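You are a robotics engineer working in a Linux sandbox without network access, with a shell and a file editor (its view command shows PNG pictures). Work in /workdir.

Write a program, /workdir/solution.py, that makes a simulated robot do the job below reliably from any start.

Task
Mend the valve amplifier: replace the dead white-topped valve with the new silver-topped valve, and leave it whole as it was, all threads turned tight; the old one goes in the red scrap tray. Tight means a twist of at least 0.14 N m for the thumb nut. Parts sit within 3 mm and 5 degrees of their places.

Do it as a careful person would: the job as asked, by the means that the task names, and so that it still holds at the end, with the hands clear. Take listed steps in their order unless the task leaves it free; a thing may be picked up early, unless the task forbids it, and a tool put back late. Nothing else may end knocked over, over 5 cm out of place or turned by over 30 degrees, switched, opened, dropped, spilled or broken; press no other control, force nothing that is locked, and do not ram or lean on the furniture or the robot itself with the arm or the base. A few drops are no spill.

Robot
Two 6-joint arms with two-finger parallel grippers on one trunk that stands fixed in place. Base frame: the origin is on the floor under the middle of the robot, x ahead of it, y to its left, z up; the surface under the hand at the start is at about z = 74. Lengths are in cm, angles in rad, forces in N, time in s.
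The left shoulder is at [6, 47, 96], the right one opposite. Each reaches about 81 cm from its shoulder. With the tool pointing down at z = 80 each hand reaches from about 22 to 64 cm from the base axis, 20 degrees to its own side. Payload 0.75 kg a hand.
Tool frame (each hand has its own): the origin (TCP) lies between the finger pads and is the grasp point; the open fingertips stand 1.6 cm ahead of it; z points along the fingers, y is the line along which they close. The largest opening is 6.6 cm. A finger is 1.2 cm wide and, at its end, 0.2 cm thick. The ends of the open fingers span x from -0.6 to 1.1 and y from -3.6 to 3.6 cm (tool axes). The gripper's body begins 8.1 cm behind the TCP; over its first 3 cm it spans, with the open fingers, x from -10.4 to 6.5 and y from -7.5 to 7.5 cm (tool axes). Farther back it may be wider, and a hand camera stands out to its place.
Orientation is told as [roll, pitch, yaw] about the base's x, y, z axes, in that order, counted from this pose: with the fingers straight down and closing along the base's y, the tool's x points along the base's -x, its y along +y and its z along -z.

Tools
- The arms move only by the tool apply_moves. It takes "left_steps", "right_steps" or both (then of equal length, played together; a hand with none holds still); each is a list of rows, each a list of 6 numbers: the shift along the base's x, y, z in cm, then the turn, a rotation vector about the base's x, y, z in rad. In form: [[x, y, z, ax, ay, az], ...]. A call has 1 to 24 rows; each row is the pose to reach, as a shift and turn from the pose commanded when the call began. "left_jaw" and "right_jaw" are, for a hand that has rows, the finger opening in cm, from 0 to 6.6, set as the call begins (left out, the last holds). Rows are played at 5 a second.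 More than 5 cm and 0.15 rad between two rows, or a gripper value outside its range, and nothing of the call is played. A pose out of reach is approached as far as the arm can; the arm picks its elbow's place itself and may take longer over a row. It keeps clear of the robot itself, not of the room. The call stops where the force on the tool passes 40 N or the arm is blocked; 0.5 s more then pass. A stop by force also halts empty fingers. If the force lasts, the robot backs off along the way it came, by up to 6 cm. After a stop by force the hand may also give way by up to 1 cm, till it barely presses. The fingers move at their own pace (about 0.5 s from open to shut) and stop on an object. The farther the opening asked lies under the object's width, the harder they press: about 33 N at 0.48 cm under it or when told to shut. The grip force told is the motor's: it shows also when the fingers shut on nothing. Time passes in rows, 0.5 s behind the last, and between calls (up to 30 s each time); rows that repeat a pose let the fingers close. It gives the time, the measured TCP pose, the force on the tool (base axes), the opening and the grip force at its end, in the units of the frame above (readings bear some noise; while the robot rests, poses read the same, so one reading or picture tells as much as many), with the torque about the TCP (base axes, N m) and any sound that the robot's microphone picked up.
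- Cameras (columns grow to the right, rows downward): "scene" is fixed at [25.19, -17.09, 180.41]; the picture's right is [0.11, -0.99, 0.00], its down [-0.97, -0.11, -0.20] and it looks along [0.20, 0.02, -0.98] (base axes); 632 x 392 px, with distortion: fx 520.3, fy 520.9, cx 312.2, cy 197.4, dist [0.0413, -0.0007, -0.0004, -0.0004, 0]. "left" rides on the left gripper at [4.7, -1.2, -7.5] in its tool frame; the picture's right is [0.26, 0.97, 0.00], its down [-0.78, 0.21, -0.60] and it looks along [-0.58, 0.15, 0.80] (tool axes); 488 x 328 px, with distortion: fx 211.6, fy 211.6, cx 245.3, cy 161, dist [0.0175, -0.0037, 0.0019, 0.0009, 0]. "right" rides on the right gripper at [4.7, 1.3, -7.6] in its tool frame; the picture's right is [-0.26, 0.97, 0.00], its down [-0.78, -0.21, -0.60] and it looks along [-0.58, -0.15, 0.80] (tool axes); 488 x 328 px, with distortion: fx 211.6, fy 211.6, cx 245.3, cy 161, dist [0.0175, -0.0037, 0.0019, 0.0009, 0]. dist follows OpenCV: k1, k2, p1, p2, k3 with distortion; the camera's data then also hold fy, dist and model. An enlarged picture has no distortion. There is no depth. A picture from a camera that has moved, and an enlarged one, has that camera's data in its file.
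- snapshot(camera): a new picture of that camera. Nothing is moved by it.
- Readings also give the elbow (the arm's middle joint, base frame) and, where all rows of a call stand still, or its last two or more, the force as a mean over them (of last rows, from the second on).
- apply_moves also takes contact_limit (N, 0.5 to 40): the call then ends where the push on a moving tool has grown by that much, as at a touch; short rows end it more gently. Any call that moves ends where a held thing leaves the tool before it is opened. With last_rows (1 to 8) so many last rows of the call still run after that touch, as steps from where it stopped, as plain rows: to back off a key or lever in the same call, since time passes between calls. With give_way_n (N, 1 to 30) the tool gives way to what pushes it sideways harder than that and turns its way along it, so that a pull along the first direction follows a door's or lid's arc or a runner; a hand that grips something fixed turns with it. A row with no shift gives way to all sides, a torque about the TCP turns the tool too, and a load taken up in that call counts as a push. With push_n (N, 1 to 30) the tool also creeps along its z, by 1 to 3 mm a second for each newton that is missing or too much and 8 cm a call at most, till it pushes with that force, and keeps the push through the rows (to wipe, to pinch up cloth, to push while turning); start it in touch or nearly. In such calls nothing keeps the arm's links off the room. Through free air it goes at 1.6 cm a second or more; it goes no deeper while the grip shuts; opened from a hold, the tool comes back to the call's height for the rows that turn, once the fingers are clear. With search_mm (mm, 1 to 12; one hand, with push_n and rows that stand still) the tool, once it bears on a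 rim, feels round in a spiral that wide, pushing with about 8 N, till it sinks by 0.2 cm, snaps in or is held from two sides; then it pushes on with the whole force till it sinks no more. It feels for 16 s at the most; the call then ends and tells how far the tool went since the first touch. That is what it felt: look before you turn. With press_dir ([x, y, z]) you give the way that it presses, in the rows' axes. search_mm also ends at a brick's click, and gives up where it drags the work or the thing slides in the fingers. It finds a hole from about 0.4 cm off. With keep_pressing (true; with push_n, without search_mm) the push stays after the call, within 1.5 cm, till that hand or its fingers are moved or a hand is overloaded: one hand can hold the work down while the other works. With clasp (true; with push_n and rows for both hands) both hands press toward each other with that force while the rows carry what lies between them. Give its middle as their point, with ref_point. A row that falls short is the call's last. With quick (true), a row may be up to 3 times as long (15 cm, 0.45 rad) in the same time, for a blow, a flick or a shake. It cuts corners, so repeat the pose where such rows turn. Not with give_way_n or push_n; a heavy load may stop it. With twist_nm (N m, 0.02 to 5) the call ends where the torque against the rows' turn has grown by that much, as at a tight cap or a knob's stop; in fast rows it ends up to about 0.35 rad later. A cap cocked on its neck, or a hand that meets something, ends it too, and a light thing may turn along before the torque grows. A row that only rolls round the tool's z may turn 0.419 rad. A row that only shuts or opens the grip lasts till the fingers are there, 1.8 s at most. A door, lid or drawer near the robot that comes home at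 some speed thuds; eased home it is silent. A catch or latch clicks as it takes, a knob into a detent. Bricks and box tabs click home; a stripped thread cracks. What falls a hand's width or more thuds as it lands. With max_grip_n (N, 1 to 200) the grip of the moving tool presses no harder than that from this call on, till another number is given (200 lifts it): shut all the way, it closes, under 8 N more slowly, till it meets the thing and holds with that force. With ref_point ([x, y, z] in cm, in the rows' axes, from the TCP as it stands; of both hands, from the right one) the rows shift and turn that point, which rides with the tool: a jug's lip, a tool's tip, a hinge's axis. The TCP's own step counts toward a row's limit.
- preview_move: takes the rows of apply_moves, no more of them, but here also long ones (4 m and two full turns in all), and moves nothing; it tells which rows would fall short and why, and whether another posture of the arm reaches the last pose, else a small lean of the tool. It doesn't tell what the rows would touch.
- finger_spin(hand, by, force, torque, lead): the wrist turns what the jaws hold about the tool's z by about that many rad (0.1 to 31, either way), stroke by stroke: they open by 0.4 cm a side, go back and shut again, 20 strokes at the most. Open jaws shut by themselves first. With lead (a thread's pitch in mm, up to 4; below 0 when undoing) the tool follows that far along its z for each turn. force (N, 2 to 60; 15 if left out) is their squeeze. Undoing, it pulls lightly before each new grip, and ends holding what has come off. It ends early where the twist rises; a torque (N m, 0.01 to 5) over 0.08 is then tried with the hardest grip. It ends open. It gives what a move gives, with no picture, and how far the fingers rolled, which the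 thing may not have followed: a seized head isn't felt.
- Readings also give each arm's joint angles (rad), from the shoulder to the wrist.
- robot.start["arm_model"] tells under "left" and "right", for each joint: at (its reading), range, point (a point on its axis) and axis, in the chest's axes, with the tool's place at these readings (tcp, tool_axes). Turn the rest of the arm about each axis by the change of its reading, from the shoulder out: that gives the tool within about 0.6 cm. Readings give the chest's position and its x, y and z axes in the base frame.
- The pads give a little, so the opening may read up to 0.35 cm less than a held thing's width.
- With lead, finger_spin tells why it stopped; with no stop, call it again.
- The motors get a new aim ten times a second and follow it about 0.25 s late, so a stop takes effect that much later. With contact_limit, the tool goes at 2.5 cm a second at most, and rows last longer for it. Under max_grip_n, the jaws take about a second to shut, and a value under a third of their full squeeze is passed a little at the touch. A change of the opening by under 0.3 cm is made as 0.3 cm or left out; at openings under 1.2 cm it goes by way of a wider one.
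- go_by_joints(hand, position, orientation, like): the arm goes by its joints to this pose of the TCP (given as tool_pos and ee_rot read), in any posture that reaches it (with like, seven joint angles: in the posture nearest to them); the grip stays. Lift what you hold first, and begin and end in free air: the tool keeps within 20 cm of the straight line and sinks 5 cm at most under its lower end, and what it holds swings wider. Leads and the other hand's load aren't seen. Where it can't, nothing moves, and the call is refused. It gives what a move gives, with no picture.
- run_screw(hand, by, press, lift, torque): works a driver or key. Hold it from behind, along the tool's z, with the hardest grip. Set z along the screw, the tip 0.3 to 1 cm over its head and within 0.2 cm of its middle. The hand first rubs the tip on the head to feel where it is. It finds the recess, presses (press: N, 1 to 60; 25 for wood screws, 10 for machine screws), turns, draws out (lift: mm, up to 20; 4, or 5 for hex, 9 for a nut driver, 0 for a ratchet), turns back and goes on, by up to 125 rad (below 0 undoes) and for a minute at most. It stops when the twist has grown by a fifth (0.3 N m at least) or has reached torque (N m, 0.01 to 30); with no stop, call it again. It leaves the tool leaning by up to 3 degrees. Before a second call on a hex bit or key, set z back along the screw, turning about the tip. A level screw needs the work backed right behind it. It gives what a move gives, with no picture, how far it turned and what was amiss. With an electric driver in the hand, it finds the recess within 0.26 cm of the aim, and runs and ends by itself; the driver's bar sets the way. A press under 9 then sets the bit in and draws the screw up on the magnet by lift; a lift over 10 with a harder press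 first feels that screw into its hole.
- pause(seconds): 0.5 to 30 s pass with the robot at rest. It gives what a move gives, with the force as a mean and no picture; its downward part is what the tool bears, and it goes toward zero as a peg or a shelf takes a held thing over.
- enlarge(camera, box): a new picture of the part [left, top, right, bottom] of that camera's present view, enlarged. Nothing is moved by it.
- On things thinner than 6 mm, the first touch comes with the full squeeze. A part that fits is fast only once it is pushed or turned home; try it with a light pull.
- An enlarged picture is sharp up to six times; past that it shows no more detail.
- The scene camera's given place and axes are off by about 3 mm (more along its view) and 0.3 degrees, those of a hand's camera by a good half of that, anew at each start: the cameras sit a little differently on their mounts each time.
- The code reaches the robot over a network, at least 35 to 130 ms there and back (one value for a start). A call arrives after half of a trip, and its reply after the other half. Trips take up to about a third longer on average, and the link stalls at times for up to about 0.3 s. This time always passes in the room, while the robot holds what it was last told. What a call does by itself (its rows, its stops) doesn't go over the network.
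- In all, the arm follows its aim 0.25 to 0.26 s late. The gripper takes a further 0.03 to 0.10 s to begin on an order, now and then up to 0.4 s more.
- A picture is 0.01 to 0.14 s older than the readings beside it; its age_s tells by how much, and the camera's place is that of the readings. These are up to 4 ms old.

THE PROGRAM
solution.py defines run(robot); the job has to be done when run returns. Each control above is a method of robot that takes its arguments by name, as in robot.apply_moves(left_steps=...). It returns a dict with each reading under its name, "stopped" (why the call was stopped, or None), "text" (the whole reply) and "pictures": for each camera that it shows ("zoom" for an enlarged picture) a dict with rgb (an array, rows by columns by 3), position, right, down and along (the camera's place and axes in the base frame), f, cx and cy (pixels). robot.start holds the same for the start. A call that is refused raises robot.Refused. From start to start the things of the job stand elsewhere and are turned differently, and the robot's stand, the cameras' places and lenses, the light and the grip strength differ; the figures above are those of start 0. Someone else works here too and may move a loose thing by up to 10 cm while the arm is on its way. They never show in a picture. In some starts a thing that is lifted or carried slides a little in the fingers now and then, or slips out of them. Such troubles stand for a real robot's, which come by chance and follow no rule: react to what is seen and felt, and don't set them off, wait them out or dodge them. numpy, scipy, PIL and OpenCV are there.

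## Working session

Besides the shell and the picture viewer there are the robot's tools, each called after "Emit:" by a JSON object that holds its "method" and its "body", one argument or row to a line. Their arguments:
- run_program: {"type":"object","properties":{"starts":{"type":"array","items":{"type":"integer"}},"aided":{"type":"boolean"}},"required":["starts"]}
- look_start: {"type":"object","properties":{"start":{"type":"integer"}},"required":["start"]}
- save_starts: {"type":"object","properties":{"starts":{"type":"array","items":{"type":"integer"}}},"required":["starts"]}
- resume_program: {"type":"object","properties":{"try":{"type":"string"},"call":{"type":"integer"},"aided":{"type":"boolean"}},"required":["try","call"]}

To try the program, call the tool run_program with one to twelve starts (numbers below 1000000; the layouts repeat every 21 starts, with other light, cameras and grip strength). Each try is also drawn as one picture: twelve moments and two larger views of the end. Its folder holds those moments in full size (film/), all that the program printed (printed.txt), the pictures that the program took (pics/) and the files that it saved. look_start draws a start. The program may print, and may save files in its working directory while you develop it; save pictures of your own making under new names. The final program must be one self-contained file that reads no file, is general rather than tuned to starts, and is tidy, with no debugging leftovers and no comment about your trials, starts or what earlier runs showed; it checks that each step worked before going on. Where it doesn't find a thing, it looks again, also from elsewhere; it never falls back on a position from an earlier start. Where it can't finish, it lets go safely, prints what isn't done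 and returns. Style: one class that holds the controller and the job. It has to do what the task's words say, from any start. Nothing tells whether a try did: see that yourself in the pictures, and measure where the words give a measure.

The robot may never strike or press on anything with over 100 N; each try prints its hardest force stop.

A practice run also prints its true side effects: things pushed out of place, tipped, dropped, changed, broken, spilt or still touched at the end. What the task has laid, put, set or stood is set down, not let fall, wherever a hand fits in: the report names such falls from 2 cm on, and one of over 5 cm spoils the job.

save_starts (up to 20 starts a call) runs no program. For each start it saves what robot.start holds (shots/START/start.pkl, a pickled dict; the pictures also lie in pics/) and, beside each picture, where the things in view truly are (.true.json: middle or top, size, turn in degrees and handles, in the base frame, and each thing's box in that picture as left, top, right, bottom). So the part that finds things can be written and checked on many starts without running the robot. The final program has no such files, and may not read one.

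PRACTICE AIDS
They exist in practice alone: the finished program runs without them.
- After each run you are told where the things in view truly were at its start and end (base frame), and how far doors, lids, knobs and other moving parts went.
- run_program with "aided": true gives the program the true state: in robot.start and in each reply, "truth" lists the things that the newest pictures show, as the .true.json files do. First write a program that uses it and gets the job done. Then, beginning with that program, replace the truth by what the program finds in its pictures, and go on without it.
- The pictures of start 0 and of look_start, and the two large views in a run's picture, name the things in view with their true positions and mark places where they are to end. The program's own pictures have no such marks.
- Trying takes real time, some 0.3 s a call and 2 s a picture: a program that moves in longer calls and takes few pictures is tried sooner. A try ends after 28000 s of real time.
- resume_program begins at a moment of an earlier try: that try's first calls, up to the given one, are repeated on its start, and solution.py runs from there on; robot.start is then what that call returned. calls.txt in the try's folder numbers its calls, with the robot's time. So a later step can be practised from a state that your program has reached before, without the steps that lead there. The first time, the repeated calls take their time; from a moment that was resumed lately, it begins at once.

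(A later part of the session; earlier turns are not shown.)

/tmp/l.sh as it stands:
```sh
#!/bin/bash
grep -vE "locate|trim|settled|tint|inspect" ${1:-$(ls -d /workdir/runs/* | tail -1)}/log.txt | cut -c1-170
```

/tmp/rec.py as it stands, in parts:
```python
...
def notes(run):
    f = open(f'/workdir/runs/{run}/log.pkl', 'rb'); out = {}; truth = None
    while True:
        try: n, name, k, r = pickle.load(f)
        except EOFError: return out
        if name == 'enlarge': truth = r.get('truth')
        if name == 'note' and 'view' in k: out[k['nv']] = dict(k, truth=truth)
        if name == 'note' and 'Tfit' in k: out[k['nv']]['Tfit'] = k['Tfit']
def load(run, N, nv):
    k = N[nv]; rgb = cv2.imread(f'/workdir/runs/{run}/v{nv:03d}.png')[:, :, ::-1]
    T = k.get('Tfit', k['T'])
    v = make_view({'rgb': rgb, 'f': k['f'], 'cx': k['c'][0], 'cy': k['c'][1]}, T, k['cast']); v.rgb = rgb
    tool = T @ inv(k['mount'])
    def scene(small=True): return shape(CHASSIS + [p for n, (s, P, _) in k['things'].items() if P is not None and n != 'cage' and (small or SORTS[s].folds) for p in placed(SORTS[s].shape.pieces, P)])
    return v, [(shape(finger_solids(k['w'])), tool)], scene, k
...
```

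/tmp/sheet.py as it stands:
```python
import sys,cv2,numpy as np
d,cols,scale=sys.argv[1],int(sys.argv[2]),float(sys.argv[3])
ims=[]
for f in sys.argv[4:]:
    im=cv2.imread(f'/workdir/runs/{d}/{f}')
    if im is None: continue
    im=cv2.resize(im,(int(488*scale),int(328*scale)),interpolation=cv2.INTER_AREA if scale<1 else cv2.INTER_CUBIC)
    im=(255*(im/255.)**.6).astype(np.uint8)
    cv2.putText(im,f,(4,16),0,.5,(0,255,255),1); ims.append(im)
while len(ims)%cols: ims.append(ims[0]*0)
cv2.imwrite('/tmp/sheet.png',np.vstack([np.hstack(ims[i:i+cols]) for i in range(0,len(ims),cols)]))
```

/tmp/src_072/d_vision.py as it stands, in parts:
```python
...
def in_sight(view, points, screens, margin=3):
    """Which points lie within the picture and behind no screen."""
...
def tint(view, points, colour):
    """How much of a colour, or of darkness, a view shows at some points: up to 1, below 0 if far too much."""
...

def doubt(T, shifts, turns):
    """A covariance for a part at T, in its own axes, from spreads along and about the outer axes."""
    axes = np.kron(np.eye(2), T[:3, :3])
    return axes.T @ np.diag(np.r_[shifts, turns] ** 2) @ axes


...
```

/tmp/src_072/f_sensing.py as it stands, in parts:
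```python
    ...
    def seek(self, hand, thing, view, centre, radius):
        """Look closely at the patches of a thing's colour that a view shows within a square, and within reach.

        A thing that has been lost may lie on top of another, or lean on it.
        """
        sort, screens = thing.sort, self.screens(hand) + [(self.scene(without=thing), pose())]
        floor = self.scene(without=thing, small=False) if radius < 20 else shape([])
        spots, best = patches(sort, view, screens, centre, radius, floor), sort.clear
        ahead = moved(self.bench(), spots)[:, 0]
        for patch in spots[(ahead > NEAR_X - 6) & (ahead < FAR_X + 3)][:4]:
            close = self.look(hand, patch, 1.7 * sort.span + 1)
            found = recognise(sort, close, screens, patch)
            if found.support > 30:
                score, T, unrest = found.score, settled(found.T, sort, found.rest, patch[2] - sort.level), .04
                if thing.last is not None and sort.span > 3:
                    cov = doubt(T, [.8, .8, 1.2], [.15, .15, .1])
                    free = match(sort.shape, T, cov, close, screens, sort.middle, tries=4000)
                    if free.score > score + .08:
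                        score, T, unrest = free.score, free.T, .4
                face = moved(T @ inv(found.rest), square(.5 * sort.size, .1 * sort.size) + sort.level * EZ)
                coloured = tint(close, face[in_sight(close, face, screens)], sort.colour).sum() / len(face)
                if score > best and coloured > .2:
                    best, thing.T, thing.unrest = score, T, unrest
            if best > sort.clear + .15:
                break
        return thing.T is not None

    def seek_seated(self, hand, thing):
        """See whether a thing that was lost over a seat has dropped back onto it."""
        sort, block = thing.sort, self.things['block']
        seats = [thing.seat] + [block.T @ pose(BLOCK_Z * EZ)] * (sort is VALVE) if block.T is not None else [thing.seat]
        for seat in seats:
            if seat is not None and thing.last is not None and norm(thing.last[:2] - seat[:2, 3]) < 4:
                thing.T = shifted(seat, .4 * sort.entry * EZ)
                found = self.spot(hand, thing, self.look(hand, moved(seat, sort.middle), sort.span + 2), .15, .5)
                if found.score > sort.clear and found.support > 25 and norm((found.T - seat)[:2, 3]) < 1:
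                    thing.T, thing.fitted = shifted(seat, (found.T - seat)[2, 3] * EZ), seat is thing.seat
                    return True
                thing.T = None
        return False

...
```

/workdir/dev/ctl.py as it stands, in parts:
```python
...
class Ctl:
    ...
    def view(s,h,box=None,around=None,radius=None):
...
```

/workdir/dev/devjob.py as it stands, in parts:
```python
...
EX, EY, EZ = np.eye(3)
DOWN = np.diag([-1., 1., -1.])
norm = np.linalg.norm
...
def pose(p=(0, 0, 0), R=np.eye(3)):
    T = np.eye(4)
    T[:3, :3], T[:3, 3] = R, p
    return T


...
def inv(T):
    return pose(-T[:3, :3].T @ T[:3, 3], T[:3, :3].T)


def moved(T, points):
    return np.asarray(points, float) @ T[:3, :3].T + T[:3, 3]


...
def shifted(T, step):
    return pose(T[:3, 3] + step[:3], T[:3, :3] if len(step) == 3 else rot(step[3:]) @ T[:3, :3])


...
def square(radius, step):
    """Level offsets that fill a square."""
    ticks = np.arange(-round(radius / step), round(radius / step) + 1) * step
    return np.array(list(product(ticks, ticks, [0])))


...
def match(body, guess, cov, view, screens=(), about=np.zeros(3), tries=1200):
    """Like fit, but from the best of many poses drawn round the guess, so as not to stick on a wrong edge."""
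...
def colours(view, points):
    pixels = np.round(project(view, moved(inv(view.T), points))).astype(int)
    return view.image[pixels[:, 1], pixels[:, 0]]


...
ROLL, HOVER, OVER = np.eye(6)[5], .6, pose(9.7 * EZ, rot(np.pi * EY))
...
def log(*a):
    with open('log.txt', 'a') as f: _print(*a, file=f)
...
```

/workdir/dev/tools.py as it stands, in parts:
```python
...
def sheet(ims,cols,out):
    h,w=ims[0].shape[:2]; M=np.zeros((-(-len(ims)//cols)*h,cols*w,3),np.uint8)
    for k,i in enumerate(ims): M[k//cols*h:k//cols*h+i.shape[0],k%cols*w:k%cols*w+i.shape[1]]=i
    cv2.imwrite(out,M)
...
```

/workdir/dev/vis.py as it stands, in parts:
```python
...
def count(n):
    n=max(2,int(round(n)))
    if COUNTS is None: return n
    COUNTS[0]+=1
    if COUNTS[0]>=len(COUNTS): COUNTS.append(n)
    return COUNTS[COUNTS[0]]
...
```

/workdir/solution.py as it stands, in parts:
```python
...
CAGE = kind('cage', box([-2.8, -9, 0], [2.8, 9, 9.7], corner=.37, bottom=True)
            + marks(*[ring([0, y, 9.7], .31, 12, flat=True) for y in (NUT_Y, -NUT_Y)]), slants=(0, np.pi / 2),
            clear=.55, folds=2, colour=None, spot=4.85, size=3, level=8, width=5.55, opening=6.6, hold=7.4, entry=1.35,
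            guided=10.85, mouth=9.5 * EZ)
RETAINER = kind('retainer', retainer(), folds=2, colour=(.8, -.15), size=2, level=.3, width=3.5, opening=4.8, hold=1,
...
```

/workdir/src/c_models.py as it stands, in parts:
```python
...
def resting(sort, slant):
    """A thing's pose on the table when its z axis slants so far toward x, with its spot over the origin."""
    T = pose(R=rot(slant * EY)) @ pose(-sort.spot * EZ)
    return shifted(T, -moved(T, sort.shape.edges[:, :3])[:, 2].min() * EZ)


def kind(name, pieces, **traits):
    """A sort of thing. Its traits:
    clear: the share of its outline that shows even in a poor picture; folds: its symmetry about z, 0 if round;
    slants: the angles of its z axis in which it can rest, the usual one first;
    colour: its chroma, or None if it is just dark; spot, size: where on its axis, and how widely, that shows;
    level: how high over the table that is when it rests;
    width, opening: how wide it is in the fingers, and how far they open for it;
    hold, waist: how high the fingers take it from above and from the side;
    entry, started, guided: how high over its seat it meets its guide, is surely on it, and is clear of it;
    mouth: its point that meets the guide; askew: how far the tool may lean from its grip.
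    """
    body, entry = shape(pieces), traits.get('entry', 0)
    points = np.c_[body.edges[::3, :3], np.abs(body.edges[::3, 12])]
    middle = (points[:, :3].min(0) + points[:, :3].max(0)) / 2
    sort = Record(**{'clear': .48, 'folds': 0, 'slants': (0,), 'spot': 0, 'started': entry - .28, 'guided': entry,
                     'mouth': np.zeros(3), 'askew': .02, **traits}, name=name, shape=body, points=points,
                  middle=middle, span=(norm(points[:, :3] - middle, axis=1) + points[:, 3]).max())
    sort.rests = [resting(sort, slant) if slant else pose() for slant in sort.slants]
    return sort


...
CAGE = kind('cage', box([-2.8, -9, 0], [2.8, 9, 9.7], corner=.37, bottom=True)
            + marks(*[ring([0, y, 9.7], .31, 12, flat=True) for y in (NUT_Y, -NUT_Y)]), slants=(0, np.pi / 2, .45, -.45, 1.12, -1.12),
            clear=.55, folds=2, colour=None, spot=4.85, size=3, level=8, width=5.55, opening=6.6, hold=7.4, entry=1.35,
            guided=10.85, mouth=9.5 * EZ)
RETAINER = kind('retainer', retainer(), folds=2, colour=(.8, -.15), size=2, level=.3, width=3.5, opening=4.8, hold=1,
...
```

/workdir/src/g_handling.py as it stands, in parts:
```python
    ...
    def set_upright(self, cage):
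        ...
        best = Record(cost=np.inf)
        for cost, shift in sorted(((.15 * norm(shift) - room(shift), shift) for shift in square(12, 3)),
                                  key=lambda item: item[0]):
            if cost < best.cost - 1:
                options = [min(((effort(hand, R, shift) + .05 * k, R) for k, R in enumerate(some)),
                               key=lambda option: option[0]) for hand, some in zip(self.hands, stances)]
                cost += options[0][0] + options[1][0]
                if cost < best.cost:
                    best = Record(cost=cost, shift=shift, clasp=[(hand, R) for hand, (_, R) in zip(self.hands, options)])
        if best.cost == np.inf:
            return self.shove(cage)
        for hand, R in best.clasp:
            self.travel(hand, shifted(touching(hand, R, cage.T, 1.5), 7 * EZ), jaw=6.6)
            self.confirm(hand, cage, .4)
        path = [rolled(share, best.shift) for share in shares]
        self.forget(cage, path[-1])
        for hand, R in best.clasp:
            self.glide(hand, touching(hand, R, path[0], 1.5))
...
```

```bash
cd /workdir && python3 - <<'E'
def sub(p, a, b):
    s=open(p).read(); assert s.count(a)==1, (p, a, s.count(a)); open(p,'w').write(s.replace(a,b))
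C='src/c_models.py'; D='src/d_vision.py'; F='src/f_sensing.py'; G='src/g_handling.py'
sub(C, """slants=(0, np.pi / 2, .45, -.45, 1.12, -1.12),
            clear=.55, folds=2, colour=None, spot=4.85, size=3, level=8, width=5.55, opening=6.6, hold=7.4, entry=1.35,
            guided=10.85, mouth=9.5 * EZ)""", """slants=(0, np.pi / 2),
            propped=(.45, -.45, 1.12, -1.12), clear=.55, folds=2, colour=None, spot=4.85, size=3, level=8, width=5.55,
            opening=6.6, hold=7.4, entry=1.35, guided=10.85, mouth=9.5 * EZ)""")
sub(C, """    slants: the angles of its z axis in which it can rest, the usual one first;
""", """    slants, propped: the angles of its z axis in which it rests by itself, the usual one first, and against a thing;
""")
sub(C, """    sort = Record(**{'clear': .48, 'folds': 0, 'slants': (0,), 'spot': 0, 'started': entry - .28, 'guided': entry,
                     'mouth': np.zeros(3), 'askew': .02, **traits}, name=name, shape=body, points=points,
                  middle=middle, span=(norm(points[:, :3] - middle, axis=1) + points[:, 3]).max())
    sort.rests = [resting(sort, slant) if slant else pose() for slant in sort.slants]""",
"""    sort = Record(**{'clear': .48, 'folds': 0, 'slants': (0,), 'propped': (), 'spot': 0, 'started': entry - .28,
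                     'guided': entry, 'mouth': np.zeros(3), 'askew': .02, **traits}, name=name, shape=body,
                  points=points, middle=middle, span=(norm(points[:, :3] - middle, axis=1) + points[:, 3]).max())
    sort.rests = [resting(sort, slant) if slant else pose() for slant in sort.slants + sort.propped]""")
sub(D, '''def doubt(T, shifts, turns):''', '''def blemish(sort, T, rest, view, screens):
    """What comes off a thing's score where its colour is lacking: on its upper face, or all over a dark one."""
    face = moved(T @ inv(rest), square(.5 * sort.size, .1 * sort.size) + sort.level * EZ)
    points = face if sort.colour else moved(T, .2 * sort.middle + .8 * sort.points[:, :3])
    share = tint(view, points[in_sight(view, points, screens)], sort.colour).sum() / len(points)
    return float(share <= .2) if sort.colour else max(0, .5 - share)


def doubt(T, shifts, turns):''')
sub(F, """                face = moved(T @ inv(found.rest), square(.5 * sort.size, .1 * sort.size) + sort.level * EZ)
                coloured = tint(close, face[in_sight(close, face, screens)], sort.colour).sum() / len(face)
                if score > best and coloured > .2:
""", """                score -= blemish(sort, T, found.rest, close, screens)
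                if score > best:
""")
sub(F, """                if found.score > sort.clear and found.support > 25 and norm((found.T - seat)[:2, 3]) < 1:
                    thing.T, thing.fitted = shifted(seat, (found.T - seat)[2, 3] * EZ), seat is thing.seat
                    return True
""", """                thing.T = shifted(seat, (found.T - seat)[2, 3] * EZ)
                astray = norm(moved(found.T, sort.points[:, :3]) - moved(thing.T, sort.points[:, :3]), axis=1).max()
                if found.score > sort.clear and found.support > 25 and astray < 1.3:
                    thing.fitted = seat is thing.seat
                    return True
""")
sub(G, """                    best = Record(cost=cost, shift=shift, clasp=[(hand, R) for hand, (_, R) in zip(self.hands, options)])
""", """                    best = Record(cost=cost, shift=shift, clasp=list(zip(self.hands, (R for _, R in options))))
""")
E
awk 'length>120 {print FILENAME": "FNR}' src/*.py; bash /tmp/d.sh 057_start164 14 -3
```

```text
(no output)
```

Emit:
{"method": "resume_program", "body": {
  "try": "057_start164",
  "call": 484,
  "aided": true
}}

```text
start 164: the program ran to its end; ended at 1181 s after 417 calls; force stops 8, the hardest at 53 N; side effects: amp cage is still touched; picture: runs/086_start164/film.png
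truly, at the start (base frame, cm): valve cage middle [45.7, -15.0, 82.6], turned -90.0 degrees; silver-topped valve middle [45.7, -12.6, 81.1], turned -90.0 degrees; silver-topped valve middle [54.9, -38.3, 75.5], turned 155.0 degrees; thumb nut middle [45.7, -7.2, 88.2], turned -90.0 degrees; thumb nut middle [45.7, -22.8, 88.2], turned -90.0 degrees; dead white-topped valve middle [45.7, -17.4, 81.1], turned -90.0 degrees; amp scrap top [46.0, 8.2, 74.4], turned -90.0 degrees; red scrap tray middle [46.0, 8.2, 75.4], turned -90.0 degrees; amplifier chassis middle [47.9, -15.0, 81.3], turned -90.0 degrees
truly, at the end (base frame, cm): valve cage middle [45.8, -15.0, 92.2], turned -90.0 degrees; silver-topped valve middle [45.7, -12.6, 81.1], turned -90.0 degrees; silver-topped valve middle [45.7, -17.4, 81.1], turned -1.0 degrees; thumb nut middle [34.3, -30.6, 74.7], turned 173.0 degrees; thumb nut middle [34.2, -36.0, 74.7], turned -171.0 degrees; dead white-topped valve middle [45.5, 8.0, 75.9], turned 179.0 degrees; amp scrap top [46.0, 8.2, 74.4], turned -90.0 degrees; amplifier chassis middle [47.9, -15.0, 81.3], turned -90.0 degrees; red scrap tray middle [46.0, 8.2, 75.4], turned -90.0 degrees; amplifier leaflet middle [71.8, -2.6, 87.3], turned -75.0 degrees; pickup cover middle [51.5, 41.5, 74.9], turned -90.0 degrees; cream coil middle [47.5, 54.0, 74.6], turned -86.0 degrees; black coil middle [54.0, 54.0, 74.6], turned -93.0 degrees
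Trouble: dropped.
Trouble: the cage is not where it was.
Trouble: the right arm was stopped (stopped in row 9 (right hand): the force on the tool passed its limit at 40 N (the readings are from after the stop); the commanded pose is now the measured one).
Trouble: the right arm was stopped (stopped in row 8 (right hand): the force on the tool passed its limit at 40 N (the readings are from after the stop); the commanded pose is now the measured one).
Trouble: the right arm was stopped (stopped in row 10 (right hand): the force on the tool passed its limit at 40 N (the readings are from after the stop); the commanded pose is now the measured one).
Trouble: the right arm was stopped (stopped in row 10 (right hand): the force on the tool passed its limit at 42 N (the readings are from after the stop); the commanded pose is now the measured one).
Trouble: the right arm was stopped (stopped in row 10 (right hand): the force on the tool passed its limit at 53 N (the readings are from after the stop); the commanded pose is now the measured one).
Trouble: the right arm was stopped (stopped in row 9 (right hand): the force on the tool passed its limit at 40 N (the readings are from after the stop); the commanded pose is now the measured one).
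Trouble: the right arm was stopped (stopped in row 10 (right hand): the force on the tool passed its limit at 43 N (the readings are from after the stop); the commanded pose is now the measured one).
Trouble: the right arm was stopped (stopped in row 10 (right hand): the force on the tool passed its limit at 40 N (the readings are from after the stop); the commanded pose is now the measured one).
```

```bash
bash /tmp/l.sh | head -70
```

```text
[632s c484] ==== 14 put the cage back
[632s c484] plan cage 0.15 0.1s right [ 0.95  0.44  1.82  0.06  0.93 -0.61] -> [0.  0.  3.8] [ 0.65  0.68  1.24  0.06  1.27 -0.9 ]
  v501 spot cage 0.77 n122 [-17.1    1.76   0.02] by [-0.   -0.    0.02] [-0.   0.   0.1] 
[643s c494] grasp cage 5.56 [-0.9  0.  -0.2]
[649s c497] DROP at [-3.16 -0.05 15.77]
[650s c499] TRUE [(array([-3.59,  0.58, 18.12]), -90.0, 1, [86.9, 97.1])]
[650s c499] RECOVER <run_path>.Trouble: dropped
  v504 spot cage 0.29 n141 [-0.09  0.1   4.84] by [-0.09  0.1   0.5 ] [ 1.1  2.3 -0.6] BAD
  v505 recognise cage 0.45 [-6.4  21.4   0.07] [-0. -0.  1.] n52 2.7s
     heard: thud call 19
  v507 spot cage 0.52 n167 [-1.32  0.82  3.85] by [-1.32  0.82 -0.49] [6.9 9.8 1.7] 
  v508 recognise cage 0.61 [-0.99 14.87 -0.16] [-0. -0.  1.] n52 1.7s
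  v509 recognise cage 0.48 [-2.95 -8.25  2.62] [0.9  0.01 0.43] n73 2.4s
  v510 recognise cage 0.58 [ 2.06 -1.15  1.22] [-0.43 -0.    0.9 ] n89 2.4s
  v511 recognise cage 0.36 [-11.37  -8.2    1.2 ] [0.43 0.   0.9 ] n78 2.0s
  v513 spot cage 0.61 n111 [-0.01 -1.09  5.21] by [-0.01 -1.09  0.87] [-3.7 -1.4  0.2] 
[672s c512] SEATED cage [0.   0.   5.21]
[672s c512] plan cage 0.18 0.0s right [ 0.65  0.66  1.22  0.06  1.31 -0.91] -> [0.  0.  3.8] [ 0.65  0.68  1.24  0.06  1.27 -0.91]
  v515 spot cage 0.48 n124 [0.02 0.04 5.27] by [0.02 0.04 0.07] [-0.  -0.  -0.1] 
[682s c520] grasp cage 3.52 [-5.8 -4.6  0.1]
[682s c520] RECOVER <run_path>.Trouble: the cage is not where it was
  v517 spot cage 0.53 n105 [-0.03 -0.02  4.26] by [-0.03 -0.02 -0.08] [-1.   3.3 -0.2] 
  v518 recognise cage 0.66 [-5.02  2.79  2.56] [-0.9  -0.    0.44] n59 1.7s
  v519 recognise cage 0.42 [-9.97 12.32  6.68] [ 0.52 -0.73  0.44] n86 2.3s
  v520 recognise cage 0.49 [-0.84  3.76  6.27] [ 0.9  -0.    0.44] n129 2.1s
  v521 recognise cage 0.62 [ 7.64  2.05 14.14] [-0. -1. -0.] n43 1.2s
  v523 spot cage 0.27 n177 [0.3  0.12 4.14] by [ 0.3   0.12 -0.2 ] [ 3.9 -0.5 -0.1] BAD
  v524 recognise cage 0.56 [-0.44 14.57 -0.01] [ 0. -0.  1.] n56 1.5s
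  v525 recognise cage 0.46 [ 2.58 -8.01  0.98] [-0.44 -0.01  0.9 ] n79 2.2s
  v526 recognise cage 0.52 [-3.04 -0.85  6.5 ] [0.9  0.   0.44] n100 2.5s
  v527 recognise cage 0.62 [ 4.79 -0.48  6.6 ] [ 0.01 -1.    0.  ] n67 2.4s
  v529 spot cage 0.58 n125 [ 0.2  -0.76  4.89] by [ 0.2  -0.76  0.55] [-6.7  2.6  0.9] 
  v530 recognise cage 0.74 [-18.34   5.94   2.78] [0.98 0.2  0.  ] n86 2.3s
[711s c539] plan cage inf 0.0s
[711s c539] set upright [-13.59   6.92   2.8 ] [0.98 0.2  0.  ]
[711s c539] TRUE [(array([-14.2 ,   7.51,   2.98]), -78.0, 90, [74.0, 79.6])]
  v532 spot cage 0.70 n167 [-18.33   5.97   2.78] by [ 0.01  0.03 -0.02] [0.5 0.1 0.1] 
  v532 face n61 mean 63 mod 0.212
[720s c542] top toward [-0.98 -0.21 -0.  ]
[720s c542] TRUE [(array([-14.15,   7.48,   2.97]), -78.0, 90, [74.0, 79.6])]
  v534 spot cage 0.59 n151 [-8.93  7.8   2.92] by [-0.09 -0.16  0.12] [-0.5  0.  -0.4] 
  v536 spot cage 0.52 n147 [-8.8   7.92  2.87] by [0.13 0.12 0.07] [ 0.1 -0.   0.1] 
[775s c592] TRUE [(array([-14.51,   8.72,   2.99]), -82.0, 90, [74.0, 79.6])]
[775s c592] cpu 6
  v539 recognise cage 0.68 [-18.96   7.67   2.8 ] [ 0.99  0.14 -0.  ] n100 2.0s
  v540 recognise cage 0.55 [ 1.13 11.67  2.49] [-0.89 -0.13  0.43] n74 2.3s
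  v541 recognise cage 0.49 [-2.96 -6.59  5.03] [-0.43 -0.01  0.9 ] n81 2.0s
[779s c597] plan cage inf 0.0s
[779s c597] set upright [-14.16   8.34   2.8 ] [0.99 0.14 0.  ]
[779s c597] TRUE [(array([-14.54,   8.71,   2.99]), -82.0, 90, [74.0, 79.6])]
  v543 spot cage 0.75 n165 [-18.94   7.67   2.84] by [ 0.02 -0.    0.04] [0.1 0.  0.2] 
  v543 face n59 mean 78 mod 0.108
[796s c601] top toward [-0.99 -0.14 -0.  ]
[796s c601] TRUE [(array([-14.56,   8.72,   2.99]), -82.0, 90, [74.0, 79.6])]
  v545 spot cage 0.58 n147 [-9.3  9.   2.8] by [ 0.03 -0.04 -0.  ] [-0.  -0.   0.2] 
  v547 spot cage 0.55 n151 [-9.31  9.04  2.86] by [-0.01  0.04  0.06] [ 0.2  0.  -0.4] 
[852s c651] TRUE [(array([-16.14,   9.59,   3.02]), -84.0, 90, [74.0, 79.6])]
[852s c651] cpu 6
  v550 recognise cage 0.79 [-20.66   8.68   2.9 ] [0.99 0.11 0.  ] n93 2.2s
  v551 recognise cage 0.54 [-0.71 13.71  2.48] [-0.89 -0.1   0.44] n75 2.2s
  v552 recognise cage 0.69 [2.62 2.77 6.08] [-0.9   0.    0.43] n77 2.6s
  v553 recognise cage 0.69 [ 2.32 -0.29  6.41] [-0.9   0.    0.43] n70 2.2s
[856s c657] plan cage inf 0.0s
[856s c657] set upright [-15.84   9.22   2.8 ] [0.99 0.11 0.  ]
[856s c657] TRUE [(array([-16.15,   9.59,   3.03]), -84.0, 90, [74.0, 79.6])]
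  v555 spot cage 0.67 n128 [-20.64   8.77   2.81] by [0.03 0.09 0.01] [0.1 0.  0.1] 
  v555 face n64 mean 75 mod 0.185
[870s c660] top toward [-0.99 -0.11 -0.  ]
[870s c660] TRUE [(array([-16.11,   9.7 ,   3.03]), -84.0, 90, [74.0, 79.6])]
  v557 spot cage 0.64 n202 [-10.93   9.83   2.8 ] by [ 0.07 -0.03  0.  ] [0.1 0.  0.3] 
```

```bash
bash /tmp/l.sh | sed -n 71,125p | grep -v recognise; cd /workdir; python3 /tmp/sheet.py 086_start164 4 0.66 p513.jpg p529.jpg s530.jpg p532.jpg p534.jpg p536.jpg s539.jpg p543.jpg p555.jpg p557.jpg v506.png v512.png
```

```text
  v559 spot cage 0.57 n196 [-10.96   9.78   2.88] by [-0.03 -0.04  0.08] [ 0.   0.  -0.6] 
[924s c710] TRUE [(array([-15.59,  10.25,   3.01]), -82.0, 90, [74.0, 79.6])]
[924s c710] cpu 6
[927s c713] plan cage inf 0.0s
[927s c713] set upright [-15.41   9.82   2.8 ] [0.99 0.14 0.  ]
[927s c713] TRUE [(array([-15.6 ,  10.24,   3.  ]), -82.0, 90, [74.0, 79.6])]
  v564 spot cage 0.70 n165 [-20.21   9.17   2.85] by [0.   0.01 0.05] [0.4 0.1 0.4] 
  v564 face n59 mean 61 mod 0.079
[939s c717] top toward [0.99 0.14 0.  ]
[939s c717] TRUE [(array([-15.61,  10.24,   3.01]), -82.0, 90, [74.0, 79.6])]
  v566 spot cage 0.77 n184 [-20.25   9.29   2.9 ] by [-0.04  0.12  0.1 ] [-0.1 -0.2  0. ] 
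  v568 spot cage 0.78 n106 [-20.18   9.13   2.82] by [ 0.07 -0.16  0.02] [-0.1 -0.  -0.2] 
[1004s c769] TRUE [(array([-17.05,   8.94,   5.11]), -81.0, 180, [74.0, 83.8])]
[1004s c769] cpu 5
[1007s c773] plan cage 0.43 0.1s right [ 1.1   0.76  1.26 -0.11  1.42 -0.56] -> [0.  0.  3.8] [ 0.73  0.85  0.96 -0.16  1.6  -0.79]
  v574 spot cage 0.68 n146 [-16.71   8.78  -0.07] by [ 0.02  0.17 -0.07] [0.8 0.2 0.7] 
[1037s c787] grasp cage 5.56 [ 1.5  3.3 -0.7]
     STOPPED: stopped in row 9 (right hand): the force on the tool passed its limit at 40 N (the readings are from after the stop); the commanded pose is now the measured
[1046s c794] RECOVER <run_path>.Trouble: the right arm was stopped (stopped in row 9 (right hand): the force on the tool passed its limit at 40 N (the readings are from a
[1048s c796] plan cage 2.73 0.0s right  -> [-10. -35.   0.] [ 0.09  0.22  2.26 -0.41  0.8  -1.1 ]
[1060s c803] release cage off [-0.04 -0.01  0.08] force [-3.9 -0.1 11.9]
  v579 spot cage 0.81 n140 [-10.22 -35.72   0.04] by [-0.09 -0.74  0.04] [-0.1 -0.   0.5] 
[1062s c809] plan cage 0.37 0.1s right [-0.15  0.19  2.26  0.06  0.76  1.45] -> [0.  0.  3.8] [0.65 0.69 1.23 0.06 1.28 2.25]
  v583 spot cage 0.80 n122 [-10.46 -35.7   -0.02] by [-0.21  0.04 -0.02] [ 0.2 -0.   0.1] 
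[1087s c822] grasp cage 5.56 [ 1.2 -0.5 -0.7]
     STOPPED: stopped in row 8 (right hand): the force on the tool passed its limit at 40 N (the readings are from after the stop); the commanded pose is now the measured
[1097s c829] RECOVER <run_path>.Trouble: the right arm was stopped (stopped in row 8 (right hand): the force on the tool passed its limit at 40 N (the readings are from a
[1099s c831] plan cage 1.72 0.0s right  -> [0.  0.  3.8] [0.65 0.7  1.21 0.06 1.3  2.22]
     STOPPED: stopped in row 10 (right hand): the force on the tool passed its limit at 40 N (the readings are from after the stop); the commanded pose is now the measure
[1104s c836] RECOVER <run_path>.Trouble: the right arm was stopped (stopped in row 10 (right hand): the force on the tool passed its limit at 40 N (the readings are from 
[1106s c838] plan cage 3.22 0.0s right  -> [0.  0.  3.8] [0.64 0.69 1.27 0.08 1.21 2.23]
     STOPPED: stopped in row 10 (right hand): the force on the tool passed its limit at 42 N (the readings are from after the stop); the commanded pose is now the measure
[1112s c843] RECOVER <run_path>.Trouble: the right arm was stopped (stopped in row 10 (right hand): the force on the tool passed its limit at 42 N (the readings are from 
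[1115s c846] plan cage 4.72 0.0s right  -> [0.  0.  3.8] [0.64 0.69 1.27 0.08 1.21 2.23]
     STOPPED: stopped in row 10 (right hand): the force on the tool passed its limit at 53 N (the readings are from after the stop); the commanded pose is now the measure
[1120s c851] RECOVER <run_path>.Trouble: the right arm was stopped (stopped in row 10 (right hand): the force on the tool passed its limit at 53 N (the readings are from 
[1123s c854] plan cage 2.83 0.0s right  -> [-10. -35.   0.] [-0.14  0.22  2.26  0.11  0.72  1.42]
[1134s c861] release cage off [-0.1   0.01 -0.21] force [1.  0.6 1.6]
  v594 spot cage 0.77 n131 [-10.43 -35.71  -0.02] by [-0.07 -0.81 -0.02] [ 0.2 -0.1  4.6] 
[1137s c868] plan cage 0.59 0.1s right [-0.34  0.25  2.2   0.43  0.9   0.91] -> [0.  0.  3.8] [0.55 0.58 1.45 0.37 1.02 1.98]
  v599 spot cage 0.83 n143 [-10.48 -35.75  -0.01] by [ 0.    0.17 -0.01] [ 0.1 -0.   0.4] 
[1152s c877] grasp cage 5.56 [ 2.7 -0.9 -0.1]
     STOPPED: stopped in row 9 (right hand): the force on the tool passed its limit at 40 N (the readings are from after the stop); the commanded pose is now the measured
[1163s c884] RECOVER <run_path>.Trouble: the right arm was stopped (stopped in row 9 (right hand): the force on the tool passed its limit at 40 N (the readings are from a
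[1165s c886] plan cage 1.70 0.0s right  -> [0.  0.  3.8] [0.55 0.57 1.47 0.37 1.01 1.98]
     STOPPED: stopped in row 10 (right hand): the force on the tool passed its limit at 43 N (the readings are from after the stop); the commanded pose is now the measure
[1171s c891] RECOVER <run_path>.Trouble: the right arm was stopped (stopped in row 10 (right hand): the force on the tool passed its limit at 43 N (the readings are from 
[1172s c893] plan cage 3.20 0.0s right  -> [0.  0.  3.8] [0.54 0.59 1.43 0.38 1.04 1.95]
     STOPPED: stopped in row 10 (right hand): the force on the tool passed its limit at 40 N (the readings are from after the stop); the commanded pose is now the measure
```

View /tmp/sheet.png

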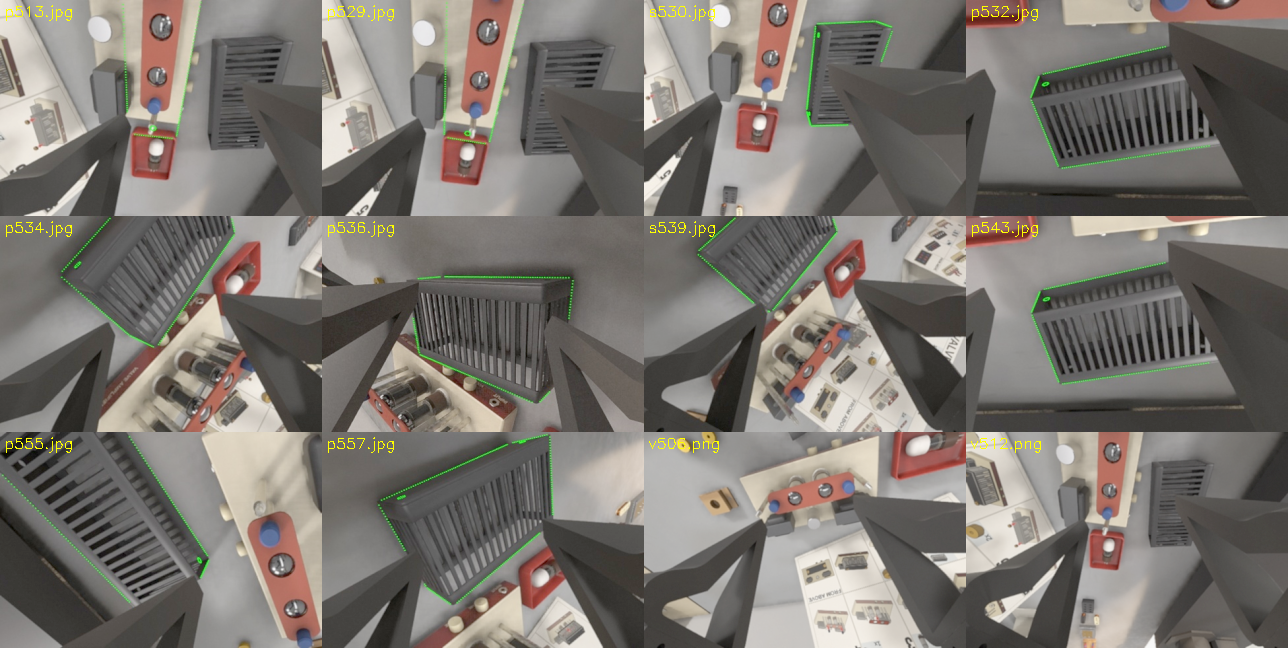

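```bash
cd /tmp && cat > /tmp/cl.py <<'E'
from rec import *
run, a, b = sys.argv[1], int(sys.argv[2]), int(sys.argv[3])
f = open(f'/workdir/runs/{run}/log.pkl', 'rb')
while True:
    try: n, name, k, r = pickle.load(f)
    except EOFError: break
    if name == 'apply_moves': last = r; rows = len(k.get('left_steps') or k.get('right_steps'))
    if name == 'note' and 'play' in k and a <= n <= b:
        h = k['play']; T = pose(last[h + '_tool_pos'], Rotation.from_euler('xyz', last[h + '_ee_rot']).as_matrix() @ DOWN)
        tip = moved(T, [.35, -3.3 * np.sign(T[2, 1]), 1.68])
        print(n, h[0], k['by'][1][:6], 'tip', tip.round(1), 'F', np.array(last[h + '_contact_force']), 'q', k['q'], 'z', T[:3, 2], 'y', T[:3, 1]) if n < a + 7 else print(n, h[0], k['by'][1][:6], 'tip', tip.round(1), 'F', np.array(last[h + '_contact_force']))
E
python3 cl.py 086_start164 59 106; ls /workdir/runs/086_start164/film
```

```text
60 r follow tip [ 32.4 -18.3  84.1] F [ 8.2  3.7 -5.5] q [ 0.56  0.15  2.32  1.48  0.58 -0.48] z [ 0.12  0.72 -0.69] y [0.18 0.66 0.73]
63 l follow tip [26.2  1.8 82.6] F [-4.2  5.6  3.3] q [ 0.98  0.43  1.84  1.03  0.57 -0.07] z [-0.13 -0.64 -0.76] y [ 0.18  0.74 -0.65]
66 r follow tip [ 32.7 -18.1  77. ] F [1.  0.3 3.3]
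67 l follow tip [26.4  1.4 75.6] F [-3.   5.   5.4]
68 r follow tip [ 32.4 -16.9  76.9] F [-3.9 -3.8  3.5]
69 l follow tip [26.5  0.1 75.5] F [-4.8  7.4  3.8]
70 r follow tip [ 32.6 -16.9  77. ] F [ 3.4 -3.9 -7.3]
71 l follow tip [26.7  0.1 75.5] F [ 0.2  3.2 -9. ]
72 r follow tip [ 32.4 -16.8  77. ] F [ 1.4 -6.9 -7.5]
73 l follow tip [26.9  0.1 75.6] F [-1.2  7.8 -6.8]
74 r follow tip [ 32.5 -16.7  77.1] F [  2.3 -10.7  -6.6]
75 l follow tip [27.5  0.3 75.6] F [ 1.6  9.2 -5.7]
76 r follow tip [ 31.1 -16.8  77.8] F [ 6.7 -7.2 -9.5]
77 l follow tip [26.6  0.4 76.6] F [ 7.6 -1.3 -8.5]
78 r follow tip [ 30.1 -16.6  78.8] F [  8.1  -6.9 -10. ]
79 l follow tip [25.7  0.5 77.5] F [ 5.3  0.7 -9.5]
80 r follow tip [ 29.1 -16.5  79.7] F [ 7.2 -7.5 -9.2]
81 l follow tip [24.7  0.6 78.4] F [ 6.5  0.2 -9.1]
82 r follow tip [ 28.3 -16.3  80.5] F [ 7.2 -7.1 -9.5]
83 l follow tip [23.9  0.7 79.2] F [ 6.3  0.5 -8.8]
84 r follow tip [ 27.5 -16.2  81.3] F [  8.4  -6.7 -10.3]
85 l follow tip [23.2  0.9 79.9] F [ 6.   0.1 -8.4]
86 r follow tip [ 26.9 -16.   81.9] F [ 7.7 -6.5 -9.7]
87 l follow tip [22.6  1.  80.5] F [ 5.8  0.1 -8.4]
88 r follow tip [ 27.2 -15.7  82.4] F [  0.  -12.7  -6.9]
89 l follow tip [22.7  1.3 80.7] F [-1.3  9.7 -8.8]
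90 r follow tip [ 28.2 -15.5  82.7] F [ -5.7 -18.6   3.7]
91 l follow tip [24.   1.5 81.3] F [-0.9  9.4 -8.8]
92 r follow tip [ 29.1 -15.4  82.8] F [ -6.9 -16.4   3.9]
93 l follow tip [25.2  1.7 81.7] F [-1.6 10.4 -7.1]
94 r follow tip [ 30.1 -15.2  82.8] F [ -5.9 -15.7   1.6]
95 l follow tip [26.   1.8 81.6] F [-7.2 19.6  2.8]
96 r follow tip [ 31.2 -15.1  82.8] F [ -5.  -18.    4.9]
97 l follow tip [27.   2.  81.4] F [-7.9 18.4  2.4]
98 r follow tip [ 32.3 -14.9  82.6] F [ -6.8 -17.    3.9]
99 l follow tip [27.9  2.2 81.2] F [-7.6 19.3  2. ]
100 r follow tip [ 32.7 -15.   82.6] F [ -5.7 -11.9   2.4]
101 l follow tip [28.1  2.1 81.4] F [ 2.   4.3 -9. ]
102 r follow tip [ 33.1 -15.1  82.7] F [ 7.6  2.1 -5.9]
103 l follow tip [27.7  2.  81.5] F [ 5.2 -6.8 -4.6]
104 r follow tip [ 33.2 -16.2  82.9] F [ 6.4  5.8 -5.6]
105 r follow tip [ 32.8 -16.4  87.8] F [-0.6 -0.1 -6.2]
106 l follow tip [27.4  3.4 81.5] F [ 6.8 -7.4 -5.7]
00_632s.png
01_666s.png
02_702s.png
03_779s.png
04_820s.png
05_864s.png
06_910s.png
07_958s.png
08_1010s.png
09_1120s.png
10_1180s.png
11_1181s.png
```

```bash
cd /workdir && python3 - <<'E'
import cv2, numpy as np
ims=[cv2.imread(f'runs/086_start164/film/{f}') for f in ('04_820s.png','06_910s.png','07_958s.png','08_1010s.png')]
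print(ims[0].shape)
ims=[(255*(cv2.resize(i[170:392,150:450],None,fx=2,fy=2,interpolation=cv2.INTER_CUBIC)/255.)**.6).astype(np.uint8) for i in ims]
cv2.imwrite('/tmp/sheet.png',np.vstack([np.hstack(ims[:2]),np.hstack(ims[2:])]))
E
grep -E "^ *(5[4-9][0-9]|6[01][0-9])" runs/086_start164/calls.txt | awk 'NR%8==0' | cut -c1-80
```

```text
(400, 640, 3)
547 735.9 s apply_moves
555 745.0 s apply_moves
563 751.2 s apply_moves
571 757.3 s apply_moves
579 763.5 s apply_moves
587 769.8 s apply_moves
595 779.5 s enlarge
603 807.8 s apply_moves
611 819.7 s apply_moves
619 825.8 s apply_moves
```

View /tmp/sheet.png

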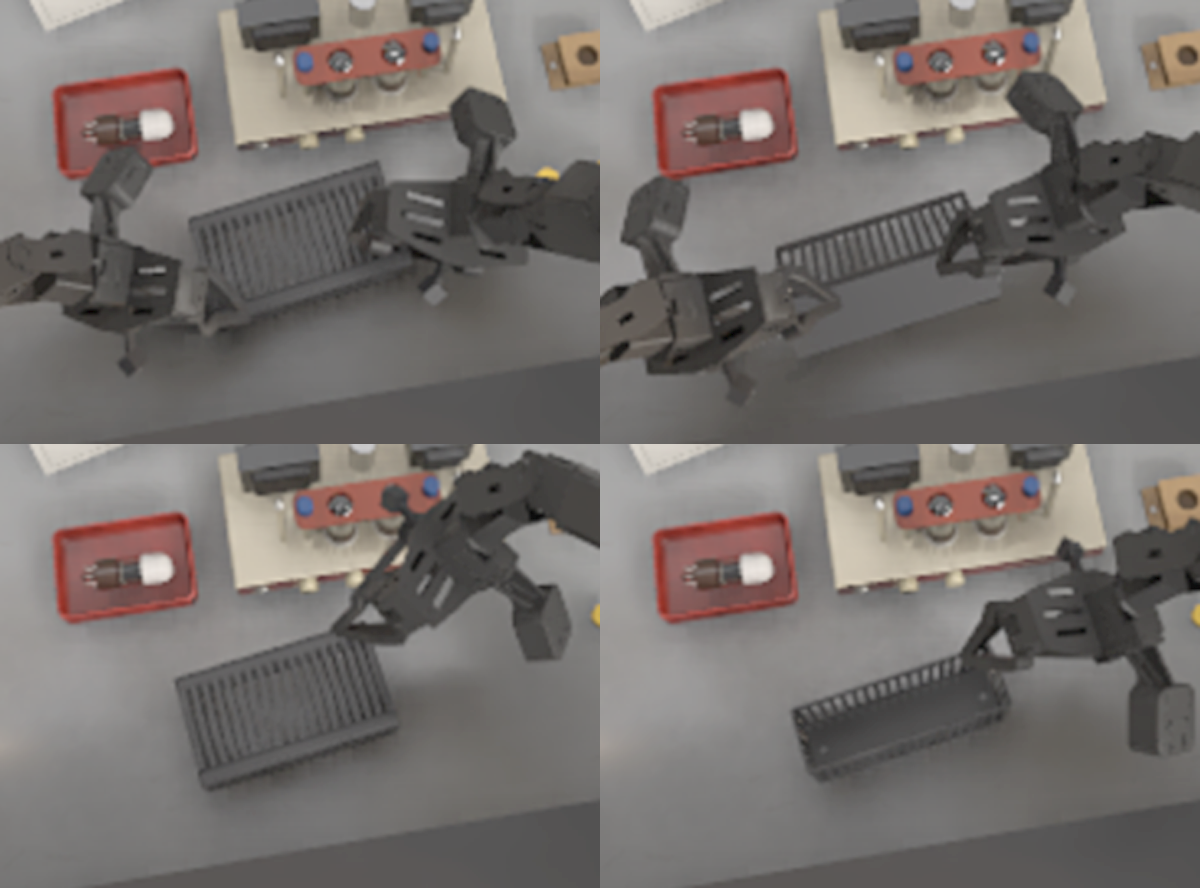

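```bash
cd /tmp && cat > /tmp/ft.py <<'E'
from rec import *
ims=[]
for run, nv in [('086_start164', 532), ('086_start164', 543), ('086_start164', 555), ('086_start164', 564), ('083_start164', 507), ('083_start164', 509), ('086_start164', 534), ('086_start164', 536), ('086_start164', 557), ('086_start164', 559), ('086_start164', 574),('086_start164', 501)]:
    N = notes(run); view, own, scene, k = load(run, N, nv); P = k['things']['cage'][1]
    if 'Tfit' not in k: print('nofit')
    P = match(CAGE.shape, P, doubt(P, [.5, .5, .04], [.004, .004, .08]), view, own, CAGE.middle).T
    eye = moved(inv(P), view.T[:3, 3]); P = P if eye[2] > 4.85 else P @ OVER; eye = moved(inv(P), view.T[:3, 3])
    g = np.array([[x, y, 9.7] for x in np.linspace(-2.8, 2.8, 29) for y in np.linspace(-9, 9, 181)]); pts = moved(P, g)
    s = in_sight(view, pts, own + [(scene(), pose())]); im = np.zeros(len(g)); im[s] = colours(view, pts[s]).sum(1); im = im.reshape(29, -1); s = s.reshape(29, -1)
    rows = []
    for r in range(4, 25, 3):
        l = im[r, 20:161][s[r, 20:161]]
        if len(l) > 50:
            a = np.abs(np.fft.rfft(l - cv2.GaussianBlur(l[None], (0, 0), 6)[0], 1000)) * 2 / len(l); j = 50 + a[50:200].argmax()
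            rows.append(f'{a[j] / l.mean():.2f}@{100 / j:.2f}/{np.median(np.abs(l[4:] - l[:-4])) / l.mean():.2f}')
    print(run[:3], nv, eye.round(0), f'{im[s].mean():.0f}', *rows)
    ims.append(cv2.resize(np.clip(im * 1.3, 0, 255).astype(np.uint8), None, fx=2.2, fy=4.4))
cv2.imwrite('/tmp/sheet.png', np.vstack([np.hstack(ims[i:i+3]) for i in range(0, 12, 3)]))
E
python3 ft.py
```

```text
086 532 [-26.  -1.  22.] 85 0.44@0.84/0.65 0.44@0.85/0.65 0.40@0.88/0.50 0.25@0.89/0.29 0.03@0.93/0.04 0.01@0.86/0.03 0.01@1.72/0.02
086 543 [-27.  -1.  22.] 106 0.39@0.84/0.58 0.38@0.86/0.56 0.30@0.87/0.38 0.18@0.89/0.21 0.02@1.00/0.04 0.01@1.54/0.02 0.01@1.67/0.01
086 555 [-26.  -0.  22.] 109 0.35@0.83/0.53 0.36@0.85/0.52 0.29@0.87/0.43 0.17@0.88/0.26 0.03@0.90/0.06 0.01@0.94/0.03 0.01@0.81/0.02
086 564 [-27.  -1.  22.] 81 0.44@0.84/0.63 0.40@0.86/0.59 0.29@0.88/0.41 0.14@0.89/0.20 0.03@1.72/0.04 0.01@1.33/0.02 0.01@1.33/0.02
083 507 [-27.  -0.  23.] 117 0.37@0.84/0.54 0.35@0.86/0.48 0.35@0.88/0.52 0.36@0.90/0.50 0.06@1.37/0.09 0.05@1.49/0.05 0.05@1.47/0.04
083 509 [ 16. -14.  11.] 126 0.02@1.96/0.03 0.01@1.82/0.02 0.01@1.56/0.02 0.01@1.61/0.01 0.01@0.78/0.01 0.01@0.75/0.02 0.00@1.43/0.01
086 534 [ 16. -12.  13.] 94 0.02@0.62/0.03 0.02@1.89/0.02
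086 536 [16. 15. 11.] 122 0.01@1.33/0.03 0.01@1.28/0.03 0.01@1.85/0.02 0.01@1.89/0.03 0.01@1.39/0.03 0.02@1.89/0.03 0.01@1.85/0.03
086 557 [ 16. -14.  12.] 99 0.01@1.56/0.02 0.01@0.78/0.02 0.01@0.55/0.02 0.01@1.75/0.01 0.00@0.62/0.01 0.01@0.87/0.02 0.01@1.41/0.02
086 559 [16. 14. 13.] 82 0.02@0.87/0.04 0.02@0.83/0.05 0.02@1.16/0.04 0.02@0.65/0.04 0.02@0.93/0.03 0.02@1.04/0.04 0.01@1.43/0.03
086 574 [-1. -2. 22.] 122 0.10@1.92/0.08 0.04@1.10/0.05 0.05@1.72/0.04 0.05@1.75/0.06 0.08@1.79/0.06 0.18@0.60/0.22 0.50@0.74/0.64
086 501 [-1. -5. 21.] 140 0.01@0.75/0.01 0.00@0.71/0.01 0.01@1.33/0.02 0.01@1.92/0.02 0.01@1.54/0.02 0.01@1.61/0.02 0.00@1.20/0.02
```

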